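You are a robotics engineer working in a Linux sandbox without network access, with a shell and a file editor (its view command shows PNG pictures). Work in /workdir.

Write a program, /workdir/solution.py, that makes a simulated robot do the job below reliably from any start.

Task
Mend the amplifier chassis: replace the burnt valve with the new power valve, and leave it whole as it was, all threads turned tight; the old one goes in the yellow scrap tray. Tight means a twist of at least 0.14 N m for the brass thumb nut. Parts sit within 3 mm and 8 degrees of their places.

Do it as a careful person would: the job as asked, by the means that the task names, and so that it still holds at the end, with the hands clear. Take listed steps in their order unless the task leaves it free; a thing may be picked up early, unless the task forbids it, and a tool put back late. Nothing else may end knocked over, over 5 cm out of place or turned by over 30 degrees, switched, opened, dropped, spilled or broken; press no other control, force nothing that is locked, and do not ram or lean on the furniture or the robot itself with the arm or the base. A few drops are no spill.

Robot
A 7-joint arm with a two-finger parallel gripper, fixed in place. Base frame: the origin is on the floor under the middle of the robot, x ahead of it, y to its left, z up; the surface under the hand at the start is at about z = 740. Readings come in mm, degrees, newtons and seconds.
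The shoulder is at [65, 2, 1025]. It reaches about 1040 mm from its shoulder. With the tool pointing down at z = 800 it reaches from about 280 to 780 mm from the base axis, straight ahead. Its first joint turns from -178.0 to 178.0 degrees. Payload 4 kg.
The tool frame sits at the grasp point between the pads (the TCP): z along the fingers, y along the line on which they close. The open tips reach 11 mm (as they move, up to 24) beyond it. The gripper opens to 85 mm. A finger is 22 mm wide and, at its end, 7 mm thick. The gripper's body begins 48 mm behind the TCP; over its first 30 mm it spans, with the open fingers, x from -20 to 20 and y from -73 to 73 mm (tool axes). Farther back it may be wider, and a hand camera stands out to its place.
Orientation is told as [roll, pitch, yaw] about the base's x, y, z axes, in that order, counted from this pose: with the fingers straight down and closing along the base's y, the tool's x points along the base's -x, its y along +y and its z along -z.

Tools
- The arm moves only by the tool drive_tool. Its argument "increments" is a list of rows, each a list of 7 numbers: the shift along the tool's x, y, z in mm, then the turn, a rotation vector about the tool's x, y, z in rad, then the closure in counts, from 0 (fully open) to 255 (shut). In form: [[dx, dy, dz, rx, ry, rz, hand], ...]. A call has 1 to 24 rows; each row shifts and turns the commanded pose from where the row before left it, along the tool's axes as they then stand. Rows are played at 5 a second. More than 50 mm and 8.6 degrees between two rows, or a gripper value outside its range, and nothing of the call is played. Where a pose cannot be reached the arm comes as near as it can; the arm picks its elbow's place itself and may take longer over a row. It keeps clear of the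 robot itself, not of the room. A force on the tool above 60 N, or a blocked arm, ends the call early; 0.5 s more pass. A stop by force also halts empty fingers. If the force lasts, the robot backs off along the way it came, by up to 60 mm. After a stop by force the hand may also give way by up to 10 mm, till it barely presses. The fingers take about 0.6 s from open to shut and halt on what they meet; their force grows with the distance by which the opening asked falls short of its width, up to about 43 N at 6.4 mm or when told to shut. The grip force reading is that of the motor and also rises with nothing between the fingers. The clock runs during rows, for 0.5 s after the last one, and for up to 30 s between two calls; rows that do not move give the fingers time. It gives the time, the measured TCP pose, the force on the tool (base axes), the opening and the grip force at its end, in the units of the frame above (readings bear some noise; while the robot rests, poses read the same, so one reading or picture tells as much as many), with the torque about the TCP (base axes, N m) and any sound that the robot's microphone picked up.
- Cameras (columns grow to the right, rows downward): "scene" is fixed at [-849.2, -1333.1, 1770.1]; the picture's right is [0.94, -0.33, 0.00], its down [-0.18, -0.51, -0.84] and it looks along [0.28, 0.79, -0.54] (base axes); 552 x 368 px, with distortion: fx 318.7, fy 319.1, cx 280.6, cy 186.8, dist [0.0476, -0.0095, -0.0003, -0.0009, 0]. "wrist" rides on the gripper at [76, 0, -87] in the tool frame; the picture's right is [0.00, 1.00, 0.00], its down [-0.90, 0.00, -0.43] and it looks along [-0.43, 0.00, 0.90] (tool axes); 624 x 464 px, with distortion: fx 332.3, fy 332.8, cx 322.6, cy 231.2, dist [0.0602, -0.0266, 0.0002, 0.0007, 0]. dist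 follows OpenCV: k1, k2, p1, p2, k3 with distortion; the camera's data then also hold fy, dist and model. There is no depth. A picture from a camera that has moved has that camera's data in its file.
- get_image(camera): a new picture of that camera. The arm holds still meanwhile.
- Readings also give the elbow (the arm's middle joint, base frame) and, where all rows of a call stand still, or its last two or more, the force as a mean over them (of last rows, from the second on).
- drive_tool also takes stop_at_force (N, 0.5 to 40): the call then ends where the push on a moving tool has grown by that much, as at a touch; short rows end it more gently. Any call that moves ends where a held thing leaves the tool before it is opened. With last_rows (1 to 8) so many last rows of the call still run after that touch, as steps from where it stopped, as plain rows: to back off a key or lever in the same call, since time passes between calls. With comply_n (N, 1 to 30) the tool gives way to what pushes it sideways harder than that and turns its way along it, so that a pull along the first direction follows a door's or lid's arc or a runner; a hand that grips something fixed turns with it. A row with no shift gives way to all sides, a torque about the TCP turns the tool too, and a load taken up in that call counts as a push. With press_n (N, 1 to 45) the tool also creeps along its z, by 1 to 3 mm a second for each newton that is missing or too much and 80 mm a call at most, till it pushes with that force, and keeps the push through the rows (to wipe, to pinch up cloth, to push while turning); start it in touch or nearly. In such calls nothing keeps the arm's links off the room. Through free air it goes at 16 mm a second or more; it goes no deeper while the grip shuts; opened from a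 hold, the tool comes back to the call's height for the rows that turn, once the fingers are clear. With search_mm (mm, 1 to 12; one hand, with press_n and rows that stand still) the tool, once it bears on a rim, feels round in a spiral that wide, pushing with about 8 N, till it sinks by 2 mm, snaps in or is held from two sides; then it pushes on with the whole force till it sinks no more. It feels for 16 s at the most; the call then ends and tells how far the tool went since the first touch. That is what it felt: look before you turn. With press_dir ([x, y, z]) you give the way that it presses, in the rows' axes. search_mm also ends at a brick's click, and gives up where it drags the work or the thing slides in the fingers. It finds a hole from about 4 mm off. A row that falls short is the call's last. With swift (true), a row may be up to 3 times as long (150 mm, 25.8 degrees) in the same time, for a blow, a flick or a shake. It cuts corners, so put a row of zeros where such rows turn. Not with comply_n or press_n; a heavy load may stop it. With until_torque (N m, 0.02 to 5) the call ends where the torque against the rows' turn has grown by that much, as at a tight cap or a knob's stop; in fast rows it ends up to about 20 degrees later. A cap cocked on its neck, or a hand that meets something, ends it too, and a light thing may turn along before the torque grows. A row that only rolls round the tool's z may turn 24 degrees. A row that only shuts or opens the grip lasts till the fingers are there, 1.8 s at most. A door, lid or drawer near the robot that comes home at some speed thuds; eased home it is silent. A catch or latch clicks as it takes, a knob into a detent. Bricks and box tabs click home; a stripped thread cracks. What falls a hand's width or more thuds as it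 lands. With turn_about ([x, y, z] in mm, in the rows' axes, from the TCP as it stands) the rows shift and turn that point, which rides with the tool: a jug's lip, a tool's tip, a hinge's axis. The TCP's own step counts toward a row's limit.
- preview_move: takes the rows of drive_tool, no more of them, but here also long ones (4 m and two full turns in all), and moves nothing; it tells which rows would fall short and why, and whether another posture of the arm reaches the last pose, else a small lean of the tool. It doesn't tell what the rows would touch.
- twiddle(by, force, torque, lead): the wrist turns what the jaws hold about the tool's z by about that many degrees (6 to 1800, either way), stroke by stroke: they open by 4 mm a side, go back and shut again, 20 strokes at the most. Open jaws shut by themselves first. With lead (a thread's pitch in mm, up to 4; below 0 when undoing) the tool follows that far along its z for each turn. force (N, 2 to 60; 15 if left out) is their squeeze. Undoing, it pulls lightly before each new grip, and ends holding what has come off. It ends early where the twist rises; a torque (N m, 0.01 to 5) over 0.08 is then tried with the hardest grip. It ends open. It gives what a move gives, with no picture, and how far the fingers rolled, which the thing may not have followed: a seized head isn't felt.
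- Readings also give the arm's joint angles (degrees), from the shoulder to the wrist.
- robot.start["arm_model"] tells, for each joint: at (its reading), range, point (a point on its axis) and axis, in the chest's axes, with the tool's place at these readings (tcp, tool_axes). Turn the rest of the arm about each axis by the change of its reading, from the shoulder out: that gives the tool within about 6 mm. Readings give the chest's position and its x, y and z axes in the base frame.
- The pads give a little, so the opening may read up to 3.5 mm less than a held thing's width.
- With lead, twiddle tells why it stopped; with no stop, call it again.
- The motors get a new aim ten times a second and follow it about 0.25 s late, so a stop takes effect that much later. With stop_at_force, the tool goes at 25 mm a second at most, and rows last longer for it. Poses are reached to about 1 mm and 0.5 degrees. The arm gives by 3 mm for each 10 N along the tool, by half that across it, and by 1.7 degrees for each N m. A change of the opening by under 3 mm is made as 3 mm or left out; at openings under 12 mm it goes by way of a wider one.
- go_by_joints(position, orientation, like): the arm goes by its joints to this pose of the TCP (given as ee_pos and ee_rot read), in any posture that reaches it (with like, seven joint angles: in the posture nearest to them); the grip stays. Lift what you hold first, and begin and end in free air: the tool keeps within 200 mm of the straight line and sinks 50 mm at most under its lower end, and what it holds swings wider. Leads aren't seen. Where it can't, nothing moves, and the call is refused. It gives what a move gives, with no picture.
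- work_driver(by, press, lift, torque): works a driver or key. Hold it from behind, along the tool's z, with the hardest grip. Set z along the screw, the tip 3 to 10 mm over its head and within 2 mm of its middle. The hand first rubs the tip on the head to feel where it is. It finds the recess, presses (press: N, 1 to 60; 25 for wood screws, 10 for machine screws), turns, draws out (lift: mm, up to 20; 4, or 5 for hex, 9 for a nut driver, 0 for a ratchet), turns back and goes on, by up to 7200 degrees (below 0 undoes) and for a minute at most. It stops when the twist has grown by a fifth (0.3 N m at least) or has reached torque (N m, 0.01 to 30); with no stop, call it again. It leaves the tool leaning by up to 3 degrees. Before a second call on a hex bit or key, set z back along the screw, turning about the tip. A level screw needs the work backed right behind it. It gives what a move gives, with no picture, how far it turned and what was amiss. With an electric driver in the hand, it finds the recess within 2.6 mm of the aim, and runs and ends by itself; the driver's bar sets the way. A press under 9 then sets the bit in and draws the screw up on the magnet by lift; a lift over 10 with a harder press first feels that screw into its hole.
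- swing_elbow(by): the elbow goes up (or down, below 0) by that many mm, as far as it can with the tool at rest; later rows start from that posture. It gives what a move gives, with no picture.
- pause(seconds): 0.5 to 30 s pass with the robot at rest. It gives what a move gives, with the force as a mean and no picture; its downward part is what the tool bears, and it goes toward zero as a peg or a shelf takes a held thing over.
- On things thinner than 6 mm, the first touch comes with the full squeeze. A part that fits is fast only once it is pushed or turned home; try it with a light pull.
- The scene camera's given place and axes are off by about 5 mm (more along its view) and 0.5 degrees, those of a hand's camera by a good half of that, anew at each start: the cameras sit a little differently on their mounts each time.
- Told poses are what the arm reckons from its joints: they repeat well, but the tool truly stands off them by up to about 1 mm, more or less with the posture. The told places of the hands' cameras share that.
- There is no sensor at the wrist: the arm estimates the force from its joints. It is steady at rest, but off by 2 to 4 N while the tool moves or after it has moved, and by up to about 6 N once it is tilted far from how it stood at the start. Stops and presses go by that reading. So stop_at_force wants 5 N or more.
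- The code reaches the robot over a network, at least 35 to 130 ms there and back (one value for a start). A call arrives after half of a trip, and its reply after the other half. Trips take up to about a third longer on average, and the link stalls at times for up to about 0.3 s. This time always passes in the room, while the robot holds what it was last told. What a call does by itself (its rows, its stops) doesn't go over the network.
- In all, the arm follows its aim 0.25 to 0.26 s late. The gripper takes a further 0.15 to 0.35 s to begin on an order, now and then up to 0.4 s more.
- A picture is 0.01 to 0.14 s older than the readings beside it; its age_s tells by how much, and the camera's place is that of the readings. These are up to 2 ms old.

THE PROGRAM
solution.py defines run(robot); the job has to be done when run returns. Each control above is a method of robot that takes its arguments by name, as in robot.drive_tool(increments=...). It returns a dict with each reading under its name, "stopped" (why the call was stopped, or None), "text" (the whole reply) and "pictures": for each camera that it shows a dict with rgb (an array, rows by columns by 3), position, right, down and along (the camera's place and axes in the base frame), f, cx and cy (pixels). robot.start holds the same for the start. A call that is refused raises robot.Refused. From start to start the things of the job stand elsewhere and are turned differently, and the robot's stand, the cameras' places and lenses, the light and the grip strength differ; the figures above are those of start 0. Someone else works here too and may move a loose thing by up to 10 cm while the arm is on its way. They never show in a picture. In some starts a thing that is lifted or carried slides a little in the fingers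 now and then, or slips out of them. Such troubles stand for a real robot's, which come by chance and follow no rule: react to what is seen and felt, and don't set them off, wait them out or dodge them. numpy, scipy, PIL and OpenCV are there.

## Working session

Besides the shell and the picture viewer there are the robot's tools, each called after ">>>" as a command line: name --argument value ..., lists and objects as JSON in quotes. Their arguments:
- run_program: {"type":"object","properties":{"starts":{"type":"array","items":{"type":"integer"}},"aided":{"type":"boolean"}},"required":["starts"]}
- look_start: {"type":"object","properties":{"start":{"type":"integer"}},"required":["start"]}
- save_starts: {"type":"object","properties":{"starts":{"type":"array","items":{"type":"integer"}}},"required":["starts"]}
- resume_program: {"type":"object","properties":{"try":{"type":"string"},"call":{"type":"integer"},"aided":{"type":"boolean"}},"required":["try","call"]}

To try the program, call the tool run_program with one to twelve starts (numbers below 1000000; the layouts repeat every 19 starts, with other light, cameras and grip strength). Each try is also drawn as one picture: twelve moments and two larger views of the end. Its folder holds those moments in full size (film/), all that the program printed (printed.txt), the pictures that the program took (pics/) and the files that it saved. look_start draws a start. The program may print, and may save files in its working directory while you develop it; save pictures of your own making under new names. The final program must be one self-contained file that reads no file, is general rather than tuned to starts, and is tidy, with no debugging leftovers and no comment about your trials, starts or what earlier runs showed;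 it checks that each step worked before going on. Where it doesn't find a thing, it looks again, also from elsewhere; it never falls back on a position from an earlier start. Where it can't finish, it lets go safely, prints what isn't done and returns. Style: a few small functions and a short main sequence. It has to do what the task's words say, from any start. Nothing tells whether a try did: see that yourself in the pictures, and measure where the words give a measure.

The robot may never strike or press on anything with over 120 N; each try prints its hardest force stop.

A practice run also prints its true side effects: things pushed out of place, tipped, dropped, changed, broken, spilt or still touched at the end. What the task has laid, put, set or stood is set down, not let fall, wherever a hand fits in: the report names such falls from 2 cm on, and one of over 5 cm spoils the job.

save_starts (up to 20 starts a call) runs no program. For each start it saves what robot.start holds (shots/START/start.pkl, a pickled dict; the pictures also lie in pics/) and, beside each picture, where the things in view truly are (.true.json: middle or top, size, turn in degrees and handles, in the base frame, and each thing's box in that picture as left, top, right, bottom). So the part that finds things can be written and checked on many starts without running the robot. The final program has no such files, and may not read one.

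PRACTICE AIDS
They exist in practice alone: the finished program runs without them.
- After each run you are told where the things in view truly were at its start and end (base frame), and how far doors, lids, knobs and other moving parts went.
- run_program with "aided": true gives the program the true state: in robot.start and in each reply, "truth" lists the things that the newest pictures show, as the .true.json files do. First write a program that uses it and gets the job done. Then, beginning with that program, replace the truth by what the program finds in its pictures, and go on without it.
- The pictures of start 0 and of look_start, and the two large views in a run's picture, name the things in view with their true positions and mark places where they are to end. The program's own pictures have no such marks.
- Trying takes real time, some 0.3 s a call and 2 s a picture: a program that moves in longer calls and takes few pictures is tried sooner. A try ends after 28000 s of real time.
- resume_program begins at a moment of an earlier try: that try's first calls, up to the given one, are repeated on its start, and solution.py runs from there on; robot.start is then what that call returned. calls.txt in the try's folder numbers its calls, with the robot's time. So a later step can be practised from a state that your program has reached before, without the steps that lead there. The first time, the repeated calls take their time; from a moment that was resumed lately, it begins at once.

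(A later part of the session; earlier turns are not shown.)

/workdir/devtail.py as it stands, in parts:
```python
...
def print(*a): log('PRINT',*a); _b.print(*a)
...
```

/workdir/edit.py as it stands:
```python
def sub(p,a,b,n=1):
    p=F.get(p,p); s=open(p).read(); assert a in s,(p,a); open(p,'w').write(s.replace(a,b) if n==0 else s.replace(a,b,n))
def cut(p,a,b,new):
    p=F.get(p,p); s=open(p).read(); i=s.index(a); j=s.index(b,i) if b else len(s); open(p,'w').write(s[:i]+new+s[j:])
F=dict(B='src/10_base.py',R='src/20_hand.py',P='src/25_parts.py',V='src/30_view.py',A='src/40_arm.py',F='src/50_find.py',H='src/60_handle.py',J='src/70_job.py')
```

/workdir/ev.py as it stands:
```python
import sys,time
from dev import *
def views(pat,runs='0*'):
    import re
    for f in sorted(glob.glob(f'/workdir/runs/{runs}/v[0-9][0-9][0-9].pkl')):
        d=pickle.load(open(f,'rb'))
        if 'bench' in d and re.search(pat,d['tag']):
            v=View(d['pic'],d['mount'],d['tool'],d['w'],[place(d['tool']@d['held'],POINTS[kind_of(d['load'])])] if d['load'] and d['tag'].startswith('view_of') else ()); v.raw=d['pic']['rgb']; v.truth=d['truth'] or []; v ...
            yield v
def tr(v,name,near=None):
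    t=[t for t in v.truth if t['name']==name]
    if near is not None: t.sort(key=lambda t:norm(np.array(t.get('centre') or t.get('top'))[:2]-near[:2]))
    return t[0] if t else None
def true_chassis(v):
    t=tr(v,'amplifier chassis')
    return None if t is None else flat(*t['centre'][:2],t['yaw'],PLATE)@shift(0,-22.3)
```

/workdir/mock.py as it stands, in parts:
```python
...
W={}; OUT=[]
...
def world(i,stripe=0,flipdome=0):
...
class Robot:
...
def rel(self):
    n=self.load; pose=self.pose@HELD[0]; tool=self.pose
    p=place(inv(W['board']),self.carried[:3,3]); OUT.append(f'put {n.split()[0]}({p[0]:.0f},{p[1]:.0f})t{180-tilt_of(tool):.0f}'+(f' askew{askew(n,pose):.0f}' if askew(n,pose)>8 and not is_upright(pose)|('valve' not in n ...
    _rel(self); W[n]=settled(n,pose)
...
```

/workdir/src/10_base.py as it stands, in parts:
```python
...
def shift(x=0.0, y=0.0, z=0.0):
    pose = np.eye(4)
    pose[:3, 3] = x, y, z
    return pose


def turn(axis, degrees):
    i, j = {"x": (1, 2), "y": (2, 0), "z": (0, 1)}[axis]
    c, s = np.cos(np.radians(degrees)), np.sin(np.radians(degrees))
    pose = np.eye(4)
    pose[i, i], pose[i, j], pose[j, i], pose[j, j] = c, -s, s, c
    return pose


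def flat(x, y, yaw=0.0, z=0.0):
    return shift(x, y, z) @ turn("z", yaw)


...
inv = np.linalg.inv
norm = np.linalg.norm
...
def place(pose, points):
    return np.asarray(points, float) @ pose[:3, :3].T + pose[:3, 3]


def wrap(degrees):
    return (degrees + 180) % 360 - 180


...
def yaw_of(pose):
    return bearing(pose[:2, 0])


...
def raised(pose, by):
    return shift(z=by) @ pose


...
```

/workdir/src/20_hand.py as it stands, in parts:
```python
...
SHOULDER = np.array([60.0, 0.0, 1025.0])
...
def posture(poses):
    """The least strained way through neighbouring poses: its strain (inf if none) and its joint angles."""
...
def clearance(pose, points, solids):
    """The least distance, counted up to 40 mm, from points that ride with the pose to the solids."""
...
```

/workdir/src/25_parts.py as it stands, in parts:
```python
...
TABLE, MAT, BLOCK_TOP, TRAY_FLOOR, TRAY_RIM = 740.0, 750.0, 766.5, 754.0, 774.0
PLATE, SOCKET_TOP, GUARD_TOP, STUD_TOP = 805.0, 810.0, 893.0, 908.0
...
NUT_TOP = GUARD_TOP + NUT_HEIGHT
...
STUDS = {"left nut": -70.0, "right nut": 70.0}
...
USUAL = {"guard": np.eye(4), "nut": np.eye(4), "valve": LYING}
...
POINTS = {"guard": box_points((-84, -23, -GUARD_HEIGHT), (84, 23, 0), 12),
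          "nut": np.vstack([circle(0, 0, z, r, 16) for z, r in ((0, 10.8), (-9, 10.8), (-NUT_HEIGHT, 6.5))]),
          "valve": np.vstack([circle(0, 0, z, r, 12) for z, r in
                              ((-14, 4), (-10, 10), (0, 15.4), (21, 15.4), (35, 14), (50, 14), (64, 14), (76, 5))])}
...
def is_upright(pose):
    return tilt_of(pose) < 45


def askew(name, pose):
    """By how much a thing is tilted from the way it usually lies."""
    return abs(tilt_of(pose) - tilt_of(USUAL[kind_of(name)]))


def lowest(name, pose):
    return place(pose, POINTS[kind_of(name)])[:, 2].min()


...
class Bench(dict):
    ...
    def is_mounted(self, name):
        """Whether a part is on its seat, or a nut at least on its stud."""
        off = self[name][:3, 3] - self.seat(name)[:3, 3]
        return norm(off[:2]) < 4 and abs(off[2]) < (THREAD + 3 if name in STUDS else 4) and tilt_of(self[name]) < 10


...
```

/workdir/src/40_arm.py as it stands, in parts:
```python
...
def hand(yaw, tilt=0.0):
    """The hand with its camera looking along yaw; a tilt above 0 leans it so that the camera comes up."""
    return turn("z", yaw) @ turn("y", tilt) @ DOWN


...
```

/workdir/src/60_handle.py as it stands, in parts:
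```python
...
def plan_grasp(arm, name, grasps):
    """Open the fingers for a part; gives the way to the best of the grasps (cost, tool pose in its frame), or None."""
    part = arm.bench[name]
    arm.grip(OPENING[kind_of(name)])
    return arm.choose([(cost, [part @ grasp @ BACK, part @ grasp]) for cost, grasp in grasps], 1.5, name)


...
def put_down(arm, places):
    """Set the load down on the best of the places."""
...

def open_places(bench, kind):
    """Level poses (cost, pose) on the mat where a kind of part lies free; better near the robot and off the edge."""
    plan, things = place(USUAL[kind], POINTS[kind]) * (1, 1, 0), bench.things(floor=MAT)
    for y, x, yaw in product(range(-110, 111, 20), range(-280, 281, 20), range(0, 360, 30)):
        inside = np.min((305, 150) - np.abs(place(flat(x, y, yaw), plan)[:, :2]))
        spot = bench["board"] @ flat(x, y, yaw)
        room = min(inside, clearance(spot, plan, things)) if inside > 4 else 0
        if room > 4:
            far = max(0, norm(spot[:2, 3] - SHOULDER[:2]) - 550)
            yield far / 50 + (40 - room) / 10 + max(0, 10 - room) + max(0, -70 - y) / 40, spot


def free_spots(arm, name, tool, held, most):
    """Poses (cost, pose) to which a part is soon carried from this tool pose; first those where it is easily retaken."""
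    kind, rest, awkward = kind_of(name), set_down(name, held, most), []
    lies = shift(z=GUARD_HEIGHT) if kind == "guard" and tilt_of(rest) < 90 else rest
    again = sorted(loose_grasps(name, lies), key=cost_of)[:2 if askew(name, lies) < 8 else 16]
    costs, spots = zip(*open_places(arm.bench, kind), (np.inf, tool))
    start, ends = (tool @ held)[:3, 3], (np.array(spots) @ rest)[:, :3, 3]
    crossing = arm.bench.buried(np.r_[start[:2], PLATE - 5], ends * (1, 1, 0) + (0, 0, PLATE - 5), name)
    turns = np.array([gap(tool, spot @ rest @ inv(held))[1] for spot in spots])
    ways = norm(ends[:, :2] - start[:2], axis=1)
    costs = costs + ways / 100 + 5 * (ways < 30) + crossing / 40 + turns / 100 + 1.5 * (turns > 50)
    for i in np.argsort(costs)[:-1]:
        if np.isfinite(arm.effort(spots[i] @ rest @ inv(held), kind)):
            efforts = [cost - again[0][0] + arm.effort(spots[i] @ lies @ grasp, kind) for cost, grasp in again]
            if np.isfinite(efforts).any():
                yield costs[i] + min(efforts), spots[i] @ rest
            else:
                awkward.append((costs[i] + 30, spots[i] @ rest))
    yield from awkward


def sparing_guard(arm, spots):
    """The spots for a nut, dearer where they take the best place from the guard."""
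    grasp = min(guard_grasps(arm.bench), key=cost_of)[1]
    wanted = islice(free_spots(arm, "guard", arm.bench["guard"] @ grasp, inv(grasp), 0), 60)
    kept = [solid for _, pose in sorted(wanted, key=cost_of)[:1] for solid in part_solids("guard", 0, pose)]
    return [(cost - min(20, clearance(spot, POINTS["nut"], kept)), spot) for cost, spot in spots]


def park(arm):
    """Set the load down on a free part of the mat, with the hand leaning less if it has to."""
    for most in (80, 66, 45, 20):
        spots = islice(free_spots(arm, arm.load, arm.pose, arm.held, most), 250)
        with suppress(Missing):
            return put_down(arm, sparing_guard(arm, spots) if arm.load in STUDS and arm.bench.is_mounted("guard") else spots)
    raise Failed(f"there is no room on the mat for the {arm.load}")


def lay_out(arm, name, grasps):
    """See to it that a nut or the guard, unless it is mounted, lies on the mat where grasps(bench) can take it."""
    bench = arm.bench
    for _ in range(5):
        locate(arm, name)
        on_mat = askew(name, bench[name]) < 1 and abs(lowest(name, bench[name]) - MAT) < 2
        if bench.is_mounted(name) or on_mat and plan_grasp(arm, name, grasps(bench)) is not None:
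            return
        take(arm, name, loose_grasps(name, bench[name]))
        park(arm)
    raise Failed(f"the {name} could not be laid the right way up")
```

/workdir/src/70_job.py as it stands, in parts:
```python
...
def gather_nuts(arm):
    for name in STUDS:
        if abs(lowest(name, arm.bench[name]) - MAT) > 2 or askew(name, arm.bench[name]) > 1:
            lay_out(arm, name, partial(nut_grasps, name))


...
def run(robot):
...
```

View /workdir/pics/a.png

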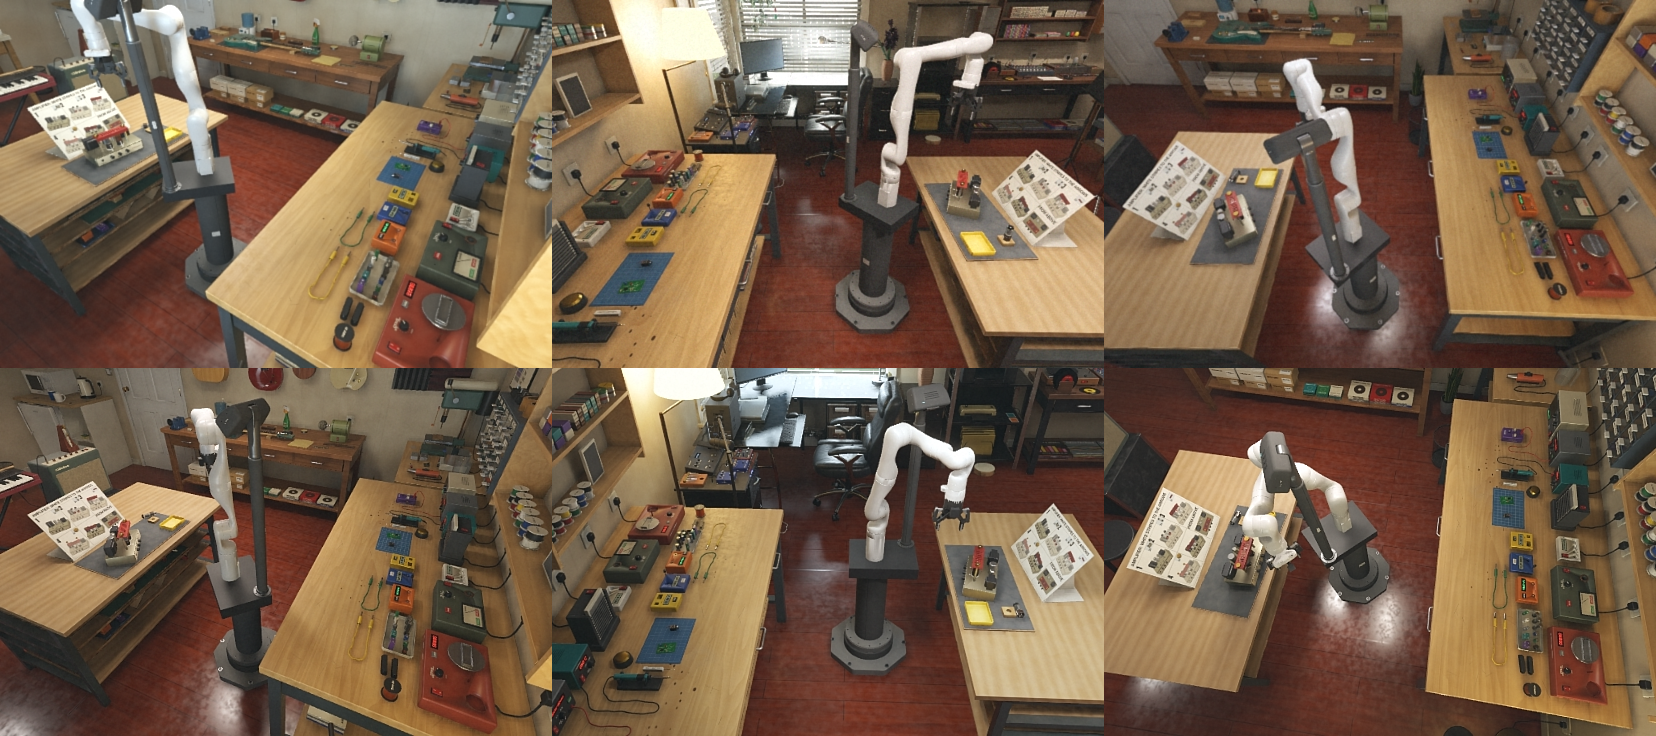

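```bash
cd /workdir && python3 - <<'E'
from edit import *
cut('H','def open_places(','def free_spots','''def open_places(bench, kind):
    """Level poses (cost, pose) where a kind of part lies free: on the mat or, for the guard, at need beside it."""
    plan, things = place(USUAL[kind], POINTS[kind]) * (1, 1, 0), bench.things(floor=MAT)
    for y, x, yaw in product(range(-110, 111, 20), range(-380, 381, 20), range(0, 360, 30)):
        along, across, _ = np.abs(place(flat(x, y, yaw), plan)).T
        beside = kind == "guard" and abs(x) > 303
        inside = min(150 - across.max(), min(along.min() - 316, 430 - along.max()) if beside else 305 - along.max())
        spot = bench["board"] @ flat(x, y, yaw, beside * (TABLE - MAT))
        room = min(inside, clearance(spot, plan, things)) if inside > 4 else 0
        if room > 4:
            far = max(0, norm(spot[:2, 3] - SHOULDER[:2]) - 550)
            yield far / 50 + (40 - room) / 10 + max(0, 10 - room) + max(0, -70 - y) / 40 + 4 * beside, spot


''')
sub('H','''        on_mat = askew(name, bench[name]) < 1 and abs(lowest(name, bench[name]) - MAT) < 2
        if bench.is_mounted(name) or on_mat and plan_grasp(arm, name, grasps(bench)) is not None:
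''','''        if bench.is_mounted(name) or lies_ready(name, bench[name]) and plan_grasp(arm, name, grasps(bench)):
''')
sub('H','def lay_out(','''def lies_ready(name, pose):
    return askew(name, pose) < 1 and lowest(name, pose) < MAT + 2


def lay_out(''')
sub('H','lies on the mat where grasps','lies level where grasps')
sub('J','''        if abs(lowest(name, arm.bench[name]) - MAT) > 2 or askew(name, arm.bench[name]) > 1:
''','''        if not lies_ready(name, arm.bench[name]):
''')
sub('H','Set the load down on a free part of the mat, with','Set the load down on a free place, with')
sub('H','there is no room on the mat for the','there is no room for the')
sub('H','''        spots = islice(free_spots(arm, arm.load, arm.pose, arm.held, most), 250)
        with suppress(Missing):
            return put_down(arm, sparing_guard(arm, spots) if arm.load in STUDS and arm.bench.is_mounted("guard") else spots)
''','''        spots = islice(free_spots(arm, arm.load, arm.pose, arm.held, most), 250)
        if arm.load in STUDS and arm.bench.is_mounted("guard"):
            spots = sparing_guard(arm, spots)
        with suppress(Missing):
            return put_down(arm, spots)
''')
E
grep -n "is not None" src/70_job.py | head; cat > mock5.py <<'E'
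"""random layouts: mock5.py first count"""
from mock import *
import mock
def rworld(seed):
    rng=np.random.default_rng(seed); i=int(rng.integers(19)); world(i,rng.uniform(0,360),0)
    old=W['board']; rel={k:inv(old)@W[k] for k in ('block','tray','new valve')}
    brg=rng.uniform(-68,68); r=rng.uniform(450,700)
    b=flat(r*np.cos(np.radians(brg)),r*np.sin(np.radians(brg)),brg-90+rng.uniform(-40,35),MAT)
    W['board']=b
    for k,v in rel.items(): W[k]=b@v
    if is_upright(W['new valve']): W['new valve']=W['new valve']@turn('z',rng.uniform(0,360))
    while True:
        ch=b@flat(rng.uniform(-145,0),rng.uniform(-70,30),rng.uniform(-40,55),PLATE-MAT)
        c=place(inv(b)@ch,[(x,y,0) for x in (-130,130) for y in (-40,100)])
        if np.abs(c[:,1]).max()<175: break
    W['chassis']=ch; s=rng.choice([-1,1])
    W['guard']=ch@shift(z=GUARD_TOP-PLATE); W['burnt valve']=ch@shift(28*s,0,5); W['good valve']=ch@shift(-28*s,0,5)
    for n,x in STUDS.items(): W[n]=ch@shift(x,0,NUT_TOP-PLATE)
    q=inv(b)@ch
    return i,f"brg{brg:.0f} r{r:.0f} rel{wrap(yaw_of(b)+90-brg):.0f} ch{q[:2,3].round()}{yaw_of(q):.0f} side{s} sp{i} blockdist{norm(W['block'][:2,3]):.0f}"
if __name__=='__main__':
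  for seed in (range(int(sys.argv[1]),int(sys.argv[1])+int(sys.argv[2])) if len(sys.argv)>2 else [int(sys.argv[1])]):
    i,d=rworld(seed); r=Robot(i); OUT.clear(); t0=time.time()
    run(r)
    print(seed,d,f'sim {r.t:.0f} cpu {time.time()-t0:.0f}',' | '.join(OUT if len(OUT)<18 else OUT[:9]+OUT[-1:]),flush=True)
E
OMP_NUM_THREADS=1 python3 mock.py 12 & (OMP_NUM_THREADS=1 timeout 3000 python3 mock5.py 0 40 > m5a.txt 2>&1 &); wait; (OMP_NUM_THREADS=1 timeout 3000 python3 mock5.py 100 40 > m5b.txt 2>&1 &) ; sleep 500; cat m5a.txt m5b.txt | grep -v "REFUSED\|mended" | cut -c1-330
```

```text
26:    if striped is not None:
64:        if is_over(bench[name], bench["block"]) and plan_grasp(arm, name, grasps) is not None:
The amplifier is mended.
12 sim 658 calls 231 cpu 24 take new lean55 tilt44 z44 | put new(205,60)t55 | put left(-259,-70)t0 | put right(121,10)t0 | put guard(380,-30)t0 | take burnt lean45 tilt45 z52 | put burnt(250,-75)t45 | take new lean15 tilt15 z58 | put new(-46,-11)t15 | put guard(-73,-7)t0
0 brg-62 r454 rel21 ch[-13.  -9.]29 side1 sp16 blockdist608 sim 672 cpu 24 take new lean55 tilt41 z32 | put new(205,60)t55 | put left(100,-70)t0 | put right(40,-90)t0 | put guard(-160,110)t0 | take burnt lean45 tilt45 z48 | put burnt(249,-81)t45 | take new lean35 tilt35 z46 | put new(12,4)t35 | put guard(-13,-9)t0
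Trouble: there is no way to the next pose.
Trouble: there is no way to the next pose.
Trouble: there is no way to the next pose.
Trouble: there is no way to the next pose.
Trouble: there is no way to the next pose.
Trouble: there is no way to the next pose.
Not done: find the things; stand the new valve ready; take off the left nut; take off the right nut; take off the guard; tell which valve is burnt; take out the burnt valve; have both nuts at hand; plug in the new valve; put the guard back; tighten the left nut; tighten the right nut; see the burnt valve lie in the tray.
1 brg-48 r687 rel-17 ch[-84.  13.]-1 side1 sp8 blockdist719 sim 28 cpu 3 
2 brg43 r473 rel5 ch[-39. -51.]-35 side-1 sp15 blockdist585 sim 658 cpu 23 take new lean55 tilt38 z44 | put new(205,60)t55 | put left(-180,90)t0 | put right(120,70)t0 | put guard(-240,-30)t0 | take burnt lean45 tilt45 z52 | put burnt(195,-70)t45 | take new lean20 tilt20 z50 | put new(-62,-35)t20 | put guard(-39,-51)t0
3 brg41 r596 rel-33 ch[-82. -22.]-25 side-1 sp15 blockdist572 sim 640 cpu 25 take new lean55 tilt40 z44 | put new(205,60)t55 | put left(-240,-50)t0 | put right(101,-70)t0 | put guard(-200,-110)t0 | take burnt lean45 tilt45 z48 | put burnt(195,-79)t45 | take new lean20 tilt20 z50 | put new(-108,-10)t20 | put guard(-82,-22)t0
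   JUMP [  90.41   49.56   87.79   99.23  -52.72   98.23 -173.9 ] [ -4.84  49.47 -88.09  99.88  34.11  76.89  84.61] swing travel
4 brg65 r470 rel6 ch[-90.  10.]-23 side1 sp13 blockdist584 sim 662 cpu 21 take new lean55 tilt42 z56 | put new(205,60)t55 | put left(-280,10)t0 | put right(80,-70)t0 | put guard(-200,-90)t0 | take burnt lean45 tilt45 z52 | put burnt(249,-80)t45 | take new lean20 tilt20 z50 | put new(-65,-1)t20 | put guard(-90,10)t0
5 brg2 r521 rel-36 ch[-89. -29.]-36 side1 sp12 blockdist493 sim 635 cpu 21 take new lean55 tilt41 z44 | put new(205,60)t55 | put left(-239,-70)t0 | put right(60,50)t0 | put guard(40,110)t0 | take burnt lean45 tilt45 z48 | put burnt(195,-79)t45 | take new lean35 tilt35 z46 | put new(-67,-45)t35 | put guard(-89,-29)t0
6 brg-18 r544 rel34 ch[-53.  -3.]-9 side1 sp8 blockdist721 sim 709 cpu 26 take new lean117 tilt25 z63 | put new(100,-62)t27 | take new lean55 tilt37 z44 | put new(205,60)t55 | put left(-240,30)t0 | put right(120,-70)t0 | put guard(-200,-90)t0 | take burnt lean45 tilt45 z52 | put burnt(250,-75)t45 | take new lean20 tilt20 z50 | p
7 brg37 r506 rel-17 ch[-29. -23.]-11 side1 sp17 blockdist545 sim 655 cpu 25 take new lean55 tilt38 z62 | put new(205,60)t55 | put left(-239,-50)t0 | put right(261,30)t0 | put guard(-180,-110)t0 | take burnt lean45 tilt45 z52 | put burnt(249,-70)t45 | take new lean20 tilt20 z58 | put new(-2,-29)t20 | put guard(-29,-23)t0
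   JUMP [ -6.63  24.97  22.71 121.58 -87.78  21.01 -78.27] [-53.1   30.53 -39.79 122.34 -82.88  -8.12 -75.47] settle touch_down
8 brg-25 r647 rel25 ch[-88. -26.]-5 side-1 sp13 blockdist805 sim 791 cpu 32 take new lean92 tilt18 z56 | put new(99,-22)t2 | take new lean55 tilt37 z44 | put new(205,60)t55 | take new lean20 tilt20 z46 | put new(205,60)t20 | put left(-240,-110)t0 | put right(60,-110)t0 | put guard(120,10)t0 | take burnt lean45 tilt45 z52 | put b
9 brg14 r644 rel14 ch[-141.  -26.]6 side1 sp8 blockdist774 sim 732 cpu 38 take new lean92 tilt13 z62 | put new(66,-26)t2 | take new lean55 tilt37 z44 | put new(205,60)t55 | take new lean20 tilt20 z46 | put new(205,60)t20 | put left(60,-50)t0 | put right(60,10)t0 | put guard(20,-110)t0 | take burnt lean45 tilt45 z52 | put burnt(2
10 brg45 r487 rel-2 ch[-125.   -1.]40 side1 sp14 blockdist580 sim 690 cpu 32 take new lean80 tilt16 z55 | put new(52,89)t10 | take new lean45 tilt47 z45 | put new(205,60)t45 | put left(101,-70)t0 | put right(41,90)t0 | put guard(40,-30)t0 | take burnt lean45 tilt45 z52 | put burnt(249,-80)t45 | take new lean20 tilt20 z58 | put n
11 brg14 r457 rel-29 ch[-55. -33.]9 side-1 sp2 blockdist460 sim 661 cpu 20 put left(-100,110)t0 | put right(121,30)t0 | put guard(-260,-30)t0 | take burnt lean45 tilt45 z52 | put burnt(195,-80)t45 | take new lean15 tilt15 z54 | put new(-83,-37)t15 | put guard(-55,-33)t0
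12 brg-42 r495 rel-14 ch[-112.   -3.]-29 side-1 sp11 blockdist548 sim 662 cpu 20 take new lean45 tilt47 z45 | put new(205,60)t45 | put left(-259,-50)t0 | put right(61,-70)t0 | put guard(-200,-110)t0 | take burnt lean45 tilt45 z48 | put burnt(195,-69)t45 | take new lean20 tilt20 z50 | put new(-136,11)t20 | put guard(-112,-3)t0
13 brg42 r515 rel-34 ch[-8. -9.]-40 side1 sp17 blockdist494 sim 627 cpu 21 take new lean34 tilt58 z64 | put new(205,60)t34 | put left(-200,-90)t0 | put right(121,110)t0 | put guard(-180,-30)t0 | take burnt lean45 tilt45 z48 | put burnt(195,-79)t45 | take new lean20 tilt20 z58 | put new(14,-27)t20 | put guard(-8,-9)t0
   JUMP [ 74.83  41.17  66.1  113.83  89.03 -36.34  72.67] [ 34.74  25.08   0.   108.16  25.97  14.97 141.43] travel view_of
14 brg28 r665 rel8 ch[-34.   2.]4 side1 sp2 blockdist778 sim 662 cpu 24 take new lean15 tilt15 z46 | put new(205,60)t15 | put left(-220,-70)t0 | put right(100,-90)t0 | put guard(-180,-110)t0 | take burnt lean45 tilt45 z48 | put burnt(249,-81)t45 | take new lean45 tilt45 z46 | put new(-7,4)t45 | put guard(-34,2)t0
15 brg-21 r461 rel3 ch[-124.    2.]-7 side1 sp17 blockdist568 sim 673 cpu 21 take new lean55 tilt38 z62 | put new(205,60)t55 | put left(61,-30)t0 | put right(80,30)t0 | put guard(40,-110)t0 | take burnt lean45 tilt45 z52 | put burnt(249,-80)t45 | take new lean20 tilt20 z58 | put new(-96,-2)t20 | put guard(-124,2)t0
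16 brg-55 r537 rel7 ch[-18.  15.]-36 side1 sp10 blockdist651 sim 624 cpu 16 put left(-200,50)t0 | put right(-59,-90)t0 | put guard(-180,-50)t0 | take burnt lean45 tilt45 z52 | put burnt(196,-68)t35 askew12 | take new lean20 tilt20 z50 | put new(5,-1)t20 | put guard(-18,15)t0
17 brg8 r542 rel-24 ch[-89. -27.]18 side1 sp14 blockdist556 sim 646 cpu 22 take new lean55 tilt37 z50 | put new(205,60)t55 | put left(101,-50)t0 | put right(101,30)t0 | put guard(60,-110)t0 | take burnt lean45 tilt45 z52 | put burnt(249,-80)t45 | take new lean20 tilt20 z50 | put new(-62,-18)t20 | put guard(-89,-27)t0
   JUMP [-73.84  29.87 -40.72 126.06 -87.6  -38.36  64.29] [-15.14  26.09  45.37 119.86 -32.57  15.96  12.06] travel view_of
18 brg-30 r471 rel33 ch[-63.  -6.]15 side-1 sp16 blockdist647 sim 611 cpu 29 take new lean55 tilt43 z38 | put new(205,60)t55 | put left(100,-50)t0 | put right(120,70)t0 | put guard(40,-110)t0 | take burnt lean45 tilt45 z56 | put burnt(250,-76)t45 | take new lean20 tilt20 z58 | put new(-90,-13)t20 | put guard(-63,-6)t0
19 brg-31 r465 rel-17 ch[-41.   8.]11 side-1 sp11 blockdist510 sim 674 cpu 26 take new lean45 tilt47 z45 | put new(205,60)t45 | put left(-239,-30)t0 | put right(100,-70)t0 | put guard(-200,-110)t0 | take burnt lean45 tilt45 z52 | put burnt(195,-70)t45 | take new lean15 tilt15 z58 | put new(-68,3)t15 | put guard(-41,8)t0
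20 brg-51 r581 rel-9 ch[-44. -25.]21 side-1 sp16 blockdist643 sim 709 cpu 30 take new lean92 tilt1 z44 | put new(107,94)t2 | take new lean55 tilt37 z44 | put new(205,60)t55 | put left(-239,-70)t0 | put right(120,-50)t0 | put guard(-200,110)t0 | take burnt lean45 tilt45 z52 | put burnt(195,-70)t45 | take new lean20 tilt20 z50 | p
21 brg29 r472 rel7 ch[ -3. -28.]-29 side1 sp5 blockdist591 sim 652 cpu 23 take new lean55 tilt39 z50 | put new(205,60)t55 | put left(-180,70)t0 | put right(120,110)t0 | put guard(-180,-70)t0 | take burnt lean45 tilt45 z52 | put burnt(194,-72)t45 | take new lean15 tilt15 z58 | put new(22,-41)t15 | put guard(-3,-28)t0
   JUMP [-73.9   29.48 -41.22 127.06 -86.79 -38.15  63.53] [-13.61  25.6   46.24 120.94 -33.52  15.59  13.03] travel view_of
100 brg-29 r461 rel33 ch[-59.   9.]46 side1 sp14 blockdist638 sim 666 cpu 33 take new lean104 tilt15 z57 | put new(52,-29)t14 | take new lean55 tilt37 z44 | put new(205,60)t55 | put left(120,-70)t0 | put right(100,109)t0 | put guard(60,-50)t0 | take burnt lean45 tilt45 z48 | put burnt(250,-76)t45 | take new lean35 tilt35 z46 | p
101 brg39 r598 rel-18 ch[-11.  17.]-5 side1 sp5 blockdist629 sim 676 cpu 30 take new lean80 tilt12 z55 | put new(108,-110)t10 | take new lean55 tilt37 z44 | put new(205,60)t55 | put left(-199,-70)t0 | put right(100,-90)t0 | put guard(-20,-110)t0 | take burnt lean45 tilt45 z48 | put burnt(249,-83)t45 | take new lean20 tilt20 z58 
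102 brg44 r524 rel11 ch[-78.  19.]14 side-1 sp8 blockdist652 sim 660 cpu 21 take new lean55 tilt41 z62 | put new(205,60)t55 | put left(-260,-30)t0 | put right(100,-30)t0 | put guard(20,-90)t0 | take burnt lean45 tilt45 z52 | put burnt(249,-80)t45 | take new lean15 tilt15 z54 | put new(-105,13)t15 | put guard(-78,19)t0
103 brg-43 r665 rel24 ch[-103.   -4.]27 side-1 sp10 blockdist820 sim 599 cpu 19 put left(-100,-110)t0 | put right(100,-90)t0 | put guard(40,-70)t0 | take burnt lean45 tilt45 z48 | put burnt(250,-79)t45 | take new lean45 tilt45 z46 | put new(-128,-16)t45 | put guard(-103,-4)t0
104 brg-39 r481 rel-12 ch[-36.   4.]-1 side1 sp13 blockdist542 sim 660 cpu 24 take new lean55 tilt42 z56 | put new(205,60)t55 | put left(-239,-10)t0 | put right(140,30)t0 | put guard(-180,-110)t0 | take burnt lean45 tilt45 z52 | put burnt(250,-75)t45 | take new lean20 tilt20 z58 | put new(-8,3)t20 | put guard(-36,4)t0
105 brg-55 r577 rel-10 ch[-115.   18.]11 side1 sp5 blockdist636 sim 678 cpu 25 take new lean55 tilt40 z50 | put new(205,60)t55 | put left(-100,-90)t0 | put right(60,-30)t0 | put guard(20,-90)t0 | take burnt lean45 tilt45 z52 | put burnt(249,-82)t45 | take new lean15 tilt15 z54 | put new(-88,24)t15 | put guard(-115,18)t0
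   JUMP [-56.32  36.8   16.42 103.28  29.55  12.43 -55.6 ] [ -37.87   47.57   42.24  108.1    78.09   -7.12 -117.06] travel hover
106 brg-51 r566 rel32 ch[-98. -51.]-9 side1 sp10 blockdist740 sim 620 cpu 22 put left(-280,-30)t0 | put right(100,-70)t0 | put guard(20,110)t0 | take burnt lean45 tilt45 z52 | put burnt(250,-68)t45 | take new lean20 tilt20 z58 | put new(-70,-55)t20 | put guard(-98,-51)t0
107 brg0 r634 rel-3 ch[-85.  29.]-24 side1 sp2 blockdist713 sim 613 cpu 20 put left(-239,-30)t0 | put right(80,-50)t0 | put guard(-160,-90)t0 | take burnt lean45 tilt45 z48 | put burnt(249,-81)t45 | take new lean35 tilt35 z46 | put new(-59,18)t35 | put guard(-85,29)t0
108 brg-52 r538 rel-22 ch[-76.  19.]2 side1 sp0 blockdist559 sim 591 cpu 22 put left(-199,-90)t0 | put right(81,-70)t0 | put guard(-80,-110)t0 | take burnt lean45 tilt45 z52 | put burnt(249,-80)t45 | take new lean20 tilt20 z50 | put new(-48,20)t20 | put guard(-76,19)t0
109 brg34 r533 rel5 ch[-123.  -20.]12 side1 sp10 blockdist642 sim 664 cpu 23 put left(-20,-110)t0 | put right(60,50)t0 | put guard(80,-30)t0 | take burnt lean45 tilt45 z52 | put burnt(250,-78)t45 | take new lean20 tilt20 z50 | put new(-96,-14)t20 | put guard(-123,-20)t0
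110 brg29 r576 rel-22 ch[-18. -63.]27 side1 sp11 blockdist594 sim 684 cpu 25 take new lean55 tilt37 z44 | put new(205,60)t55 | put left(-240,-90)t0 | put right(121,70)t0 | put guard(-140,90)t0 | take burnt lean45 tilt45 z52 | put burnt(249,-70)t45 | take new lean20 tilt20 z58 | put new(7,-51)t20 | put guard(-18,-63)t0
111 brg1 r615 rel18 ch[-129.   10.]52 side-1 sp9 blockdist755 sim 745 cpu 29 take new lean117 tilt25 z45 | put new(84,-83)t27 | take new lean55 tilt37 z38 | put new(205,60)t55 | take new lean20 tilt20 z46 | put new(205,60)t20 | put left(-80,-90)t0 | put right(80,-50)t0 | put guard(20,-10)t0 | take burnt lean45 tilt45 z48 | put b
112 brg41 r454 rel-34 ch[-73.  13.]-15 side-1 sp3 blockdist439 sim 657 cpu 20 take new lean55 tilt40 z44 | put new(205,60)t55 | put left(-260,-30)t0 | put right(121,30)t0 | put guard(-180,-90)t0 | take burnt lean45 tilt45 z48 | put burnt(194,-78)t45 | take new lean35 tilt35 z46 | put new(-100,20)t35 | put guard(-73,13)t0
113 brg-48 r603 rel-6 ch[ -0. -20.]-24 side-1 sp5 blockdist676 sim 651 cpu 25 take new lean55 tilt43 z56 | put new(205,60)t55 | put left(-240,-90)t0 | put right(-200,-110)t0 | put guard(-200,-30)t0 | take burnt lean45 tilt45 z48 | put burnt(195,-71)t45 | take new lean20 tilt20 z50 | put new(-26,-9)t20 | put guard(-0,-20)t0
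114 brg-9 r626 rel6 ch[-51. -27.]9 side1 sp3 blockdist733 sim 752 cpu 28 take new lean104 tilt12 z45 | put new(52,-111)t14 | take new lean55 tilt37 z44 | put new(205,60)t55 | take new lean20 tilt20 z46 | put new(205,60)t20 | put left(60,-110)t0 | put right(120,-50)t0 | put guard(-260,-30)t0 | take burnt lean45 tilt45 z52 | put b
Trouble: the left nut is out of reach.
Trouble: the left nut is out of reach.
Trouble: the left nut is out of reach.
Trouble: the left nut is out of reach.
Trouble: the left nut is out of reach.
Trouble: the left nut is out of reach.
Not done: take off the left nut; take off the right nut; take off the guard; tell which valve is burnt; take out the burnt valve; have both nuts at hand; plug in the new valve; put the guard back; tighten the left nut; tighten the right nut; see the burnt valve lie in the tray.
115 brg6 r655 rel-40 ch[-128.   -7.]-1 side1 sp11 blockdist602 sim 100 cpu 6 take new lean55 tilt37 z44 | put new(205,60)t55
Trouble: the left nut is out of reach.
Trouble: the left nut is out of reach.
Trouble: the left nut is out of reach.
Trouble: the left nut is out of reach.
Trouble: the left nut is out of reach.
Trouble: the left nut is out of reach.
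Not done: take off the left nut; take off the right nut; take off the guard; tell which valve is burnt; take out the burnt valve; have both nuts at hand; plug in the new valve; put the guard back; tighten the left nut; tighten the right nut; see the burnt valve lie in the tray.
116 brg62 r688 rel-2 ch[-101.  -15.]-10 side-1 sp4 blockdist769 sim 105 cpu 6 take new lean20 tilt20 z46 | put new(205,60)t20
117 brg14 r540 rel-1 ch[-44. -31.]-23 side1 sp2 blockdist630 sim 644 cpu 22 put left(-239,-50)t0 | put right(120,-70)t0 | put guard(-200,-110)t0 | take burnt lean45 tilt45 z52 | put burnt(195,-70)t45 | take new lean20 tilt20 z58 | put new(-18,-42)t20 | put guard(-44,-31)t0
118 brg-30 r504 rel-0 ch[-47.  23.]2 side1 sp7 blockdist599 sim 584 cpu 21 put left(-200,-70)t0 | put right(100,-70)t0 | put guard(-80,-110)t0 | take burnt lean45 tilt45 z52 | put burnt(195,-70)t45 | take new lean15 tilt15 z54 | put new(-19,24)t15 | put guard(-47,23)t0
119 brg43 r486 rel17 ch[-142.  -14.]-38 side1 sp8 blockdist628 sim 657 cpu 28 take new lean55 tilt37 z62 | put new(205,60)t55 | put left(-259,-70)t0 | put right(80,-70)t0 | put guard(60,90)t0 | take burnt lean45 tilt45 z52 | put burnt(249,-80)t45 | take new lean20 tilt20 z58 | put new(-120,-31)t20 | put guard(-142,-14)t0
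120 brg-34 r614 rel3 ch[-63. -16.]-5 side1 sp6 blockdist714 sim 694 cpu 30 take new lean55 tilt41 z32 | put new(205,60)t55 | take new lean20 tilt20 z46 | put new(205,60)t20 | put left(-200,-110)t0 | put right(100,-90)t0 | put guard(-260,10)t0 | take burnt lean45 tilt45 z52 | put burnt(191,-17)t45 | take new lean15 tilt15 z54 | p
```

```bash
cd /workdir && cat > t72.py <<'E'
from mock5 import *
def d(): return ' '.join('%.0f'%norm(W[n][:2,3]-SHOULDER[:2]) for n in (*STUDS,'block','tray','new valve'))
for i in range(19): world(i); print(i,d())
for s in (1,115,116): rworld(s); print('seed',s,d())
for r in range(560,760,20):
    p=flat(60+r,0,0,NUT_TOP)@shift(z=13)@hand(-60); print(r,[round(posture([raised(p,h)])[0],1) for h in (0,20,40,55,80,127)])
E
python3 t72.py; sleep 420; cat m5a.txt m5b.txt | grep -A1 "Not done" | grep -v "Not done"| cut -c1-200; cat m5a.txt m5b.txt | grep Trouble | sort | uniq -c; grep -c sim m5a.txt m5b.txt
```

```text
0 389 337 612 535 612
1 499 513 704 610 756
2 390 343 567 478 567
3 527 566 714 621 764
4 680 594 539 406 539
5 466 584 687 586 742
6 558 480 540 452 591
7 512 610 768 681 768
8 529 614 734 626 781
9 472 503 664 550 713
10 443 581 715 636 715
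11 539 592 689 582 753
12 544 481 559 432 594
13 555 563 798 706 846
14 459 491 650 566 705
15 576 629 639 509 710
16 584 663 762 644 823
17 543 515 605 490 637
18 543 596 697 591 795
seed 1 712 663 696 564 751
seed 115 736 629 544 412 632
seed 116 699 639 729 601 729
560 [np.float64(0.0), np.float64(0.0), np.float64(0.0), np.float64(0.0), np.float64(0.0), np.float64(0.0)]
580 [np.float64(0.0), np.float64(0.0), np.float64(0.0), np.float64(0.0), np.float64(0.0), np.float64(0.1)]
600 [np.float64(0.0), np.float64(0.0), np.float64(0.0), np.float64(0.0), np.float64(0.0), np.float64(0.2)]
620 [np.float64(0.0), np.float64(0.0), np.float64(0.0), np.float64(0.0), np.float64(0.0), np.float64(0.6)]
640 [np.float64(0.0), np.float64(0.0), np.float64(0.0), np.float64(0.0), np.float64(0.2), np.float64(1.6)]
660 [np.float64(0.0), np.float64(0.0), np.float64(0.1), np.float64(0.2), np.float64(0.9), np.float64(inf)]
680 [np.float64(0.0), np.float64(0.3), np.float64(0.9), np.float64(1.9), np.float64(inf), np.float64(inf)]
700 [np.float64(1.8), np.float64(inf), np.float64(inf), np.float64(inf), np.float64(inf), np.float64(inf)]
720 [np.float64(inf), np.float64(inf), np.float64(inf), np.float64(inf), np.float64(inf), np.float64(inf)]
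740 [np.float64(inf), np.float64(inf), np.float64(inf), np.float64(inf), np.float64(inf), np.float64(inf)]
1 brg-48 r687 rel-17 ch[-84.  13.]-1 side1 sp8 blockdist719 sim 28 cpu 3 
--
   SHORT [ 490.97 -539.73  998.43] hands_clear run
--
35 brg59 r687 rel-33 ch[-145.  -25.]46 side-1 sp1 blockdist659 sim 26 cpu 3 
--
115 brg6 r655 rel-40 ch[-128.   -7.]-1 side1 sp11 blockdist602 sim 100 cpu 6 take new lean55 tilt37 z44 | put new(205,60)t55
--
116 brg62 r688 rel-2 ch[-101.  -15.]-10 side-1 sp4 blockdist769 sim 105 cpu 6 take new lean20 tilt20 z46 | put new(205,60)t20
--
126 brg-59 r695 rel-31 ch[-68. -57.]34 side-1 sp5 blockdist674 sim 24 cpu 3 
--
127 brg-27 r678 rel-16 ch[-119.   25.]1 side-1 sp9 blockdist711 sim 28 cpu 4 
--
135 brg55 r697 rel-23 ch[-118.   21.]8 side1 sp9 blockdist704 sim 27 cpu 3 
--
138 brg8 r685 rel25 ch[-59.  -5.]-24 side1 sp12 blockdist841 sim 88 cpu 9 
     12 Trouble: the left nut is out of reach.
     12 Trouble: the new valve is out of reach.
     30 Trouble: there is no way to the next pose.
m5a.txt:40
m5b.txt:40
```

```bash
cd /workdir && grep -n "PRINT\|LOCATED\|look" runs/025_start174/log.txt | sed -n '20,75p' | cut -c1-170; cat sv.py st.py t62.py
```

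```text
67:  [look 17] check_load<stand_in_block<put_by<ready_spare
74:  [look 18] view_of<find_in_block<locate<locate
78:  [look 19] view_of<find_in_block<locate<locate
82:  [look 20] view_of<find_in_block<locate<locate
83:LOCATED new valve chassis [229.  82. -39.] board [207.  56.  16.] tilt 0
88:  [look 21] reach_for<unscrew<remove_nut
91:  [look 22] reach_for<unscrew<remove_nut
111:  [look 23] view_of<lookouts<find_lying<locate
112:LOCATED left nut chassis [-197.   13.  -42.] board [-222.    9.   13.] tilt 0
117:  [look 24] reach_for<unscrew<remove_nut
120:  [look 25] reach_for<unscrew<remove_nut
141:  [look 26] view_of<lookouts<find_lying<locate
142:LOCATED right nut chassis [130. -88. -42.] board [ 100. -109.   13.] tilt 0
147:  [look 27] reach_for<take<remove_guard
150:  [look 28] reach_for<take<remove_guard
155:PRINT DROP guard from [-99. -69. 145.]
157:PRINT Trouble: the guard slipped out of the fingers.
159:  [look 29] view_of<lookouts<find<find_chassis
161:  [look 30] view_of<lookouts<find_lying<locate
163:  [look 31] view_of<find_lying<locate<locate
165:  [look 32] view_of<examine<find_lying<locate
166:LOCATED guard chassis [-112. -188.  -52.] board [-148. -197.    3.] tilt 174
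169:  [look 33] reach_for<take<lay_out<remove_guard
170:PRINT Trouble: the guard is not where it should be.
173:  [look 34] view_of<lookouts<find<find_chassis
176:  [look 35] view_of<lookouts<find_lying<locate
178:  [look 36] view_of<examine<find_lying<locate
179:  [look 37] view_of<examine<find_lying<locate
180:  [look 38] view_of<examine<find_lying<locate
183:  [look 39] view_of<lookouts<find_lying<locate
185:  [look 40] view_of<find_lying<locate<locate
187:  [look 41] view_of<examine<find_lying<locate
189:  [look 42] view_of<find_lying<locate<locate
191:  [look 43] view_of<examine<find_lying<locate
193:  [look 44] view_of<find_lying<locate<locate
195:  [look 45] view_of<examine<find_lying<locate
198:  [look 46] view_of<lookouts<find_lying<locate
200:  [look 47] view_of<lookouts<find_lying<locate
203:  [look 48] view_of<find_lying<locate<locate
205:  [look 49] view_of<examine<find_lying<locate
206:LOCATED guard chassis [-103. -191.  -48.] board [-138. -200.    7.] tilt 0
209:  [look 50] reach_for<take<lay_out<remove_guard
210:PRINT Trouble: the guard is not where it should be.
212:  [look 51] view_of<lookouts<find<find_chassis
214:  [look 52] view_of<lookouts<find_lying<locate
216:  [look 53] view_of<examine<find_lying<locate
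218:  [look 54] view_of<examine<find_lying<locate
220:  [look 55] view_of<find_lying<locate<locate
222:  [look 56] view_of<examine<find_lying<locate
224:  [look 57] view_of<lookouts<find_lying<locate
226:  [look 58] view_of<find_lying<locate<locate
228:  [look 59] view_of<examine<find_lying<locate
230:  [look 60] view_of<find_lying<locate<locate
232:  [look 61] view_of<examine<find_lying<locate
234:  [look 62] view_of<find_lying<locate<locate
236:  [look 63] view_of<examine<find_lying<locate
"""sv.py name RUN:i,j ... : draw the model outline of a part (bench or held) and its fit quality"""
from ev import *
name=sys.argv[1].replace('_',' '); ims=[]
for a in sys.argv[2:]:
    run,idx=a.split(':')
    for i in idx.split(','):
        v=load(run,int(i)); d=pickle.load(open(f'runs/{run}/v{int(i):03d}.pkl','rb'))
        p=d['bench'][name] if name in d['bench'] else d['tool']@d['held']
        f,q=fit_pose([v],PARTS[name].outline,[p],(3,3,0,0,0,3))
        tn={'guard':'red valve guard','nut':'brass thumb nut'}.get(kind_of(name),'burnt valve' if 'burnt' in name else 'power valve')
        t=tr(v,tn,p[:3,3]) if v.truth else None
        print(run,i,d['tag'][:30],'q%.2f'%q,p[:3,3].round(1),'y%.0f t%.0f'%(yaw_of(p),tilt_of(p)),(f-p)[:3,3].round(1),t and (t['centre'],t['yaw'],t['tilt']))
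        im=draw(v,[place(p,PARTS[name].outline(place(inv(p),v.camera[:3,3])).mean(1))],size=460,pad=45); cv2.putText(im,f'{run[9:]}:{i}',(5,18),0,.6,(0,255,255),2); ims.append(im)
sheet(ims,3)
"""rebuild an Arm from a recorded view"""
from ev import *
class R0:
    class Refused(Exception): pass
def arm_at(run,i):
    d=pickle.load(open(f'/workdir/runs/{run}/v{i:03d}.pkl','rb'))
    t=d['tool']; r=R0(); q=posture([t])[1][0]
    r.start={'ee_pos':t[:3,3].tolist(),'ee_rot':Rotation.from_matrix((t@DOWN)[:3,:3]).as_euler('xyz',degrees=True),'gripper_width':d['w'],'joint angles':q}
    a=Arm(r,Bench(d['bench'])); a.load,a.held=d['load'],d['held']; return a
from ev import *
class A:
    def __init__(s,b,v): s.bench=b; s.v=v
    def view_of(s,*a): return s.v
def ld(run,i):
    v=load(run,i); v.d=pickle.load(open(f'runs/{run}/v{i:03d}.pkl','rb')); return v
ims=[]
for run,i,j in (('025_start172',36,37),('021_start141',26,27),('025_start174',31,32)):
    v,w=ld(run,i),ld(run,j); b=Bench(v.d['bench']); t=tr(v,'red valve guard'); c=np.array(t['centre']); b['guard']=shift(*c)
    print(run,v.tag[:40],t['centre'],t['yaw'],t['tilt'])
    for g,fl in spotted(b,'guard',v,shift(*c),50)[:1]:
        t0=time.time(); p=examine(A(b,w),'guard',v,g,fl)
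        print('  ',g[:3,3].round(),yaw_of(g).round(),fl,p is not None and (place(p,(0,0,-8.5)).round(),yaw_of(p).round(),tilt_of(p).round(),np.degrees(np.arcsin(p[2,0])).round()),time.time()-t0)
        if p is None: p=g
        for x in (v,w): ims.append(draw(x,[place(p,guard_outline(place(inv(p),x.camera[:3,3])).mean(1))],size=400,pad=40))
sheet(ims,4)
```

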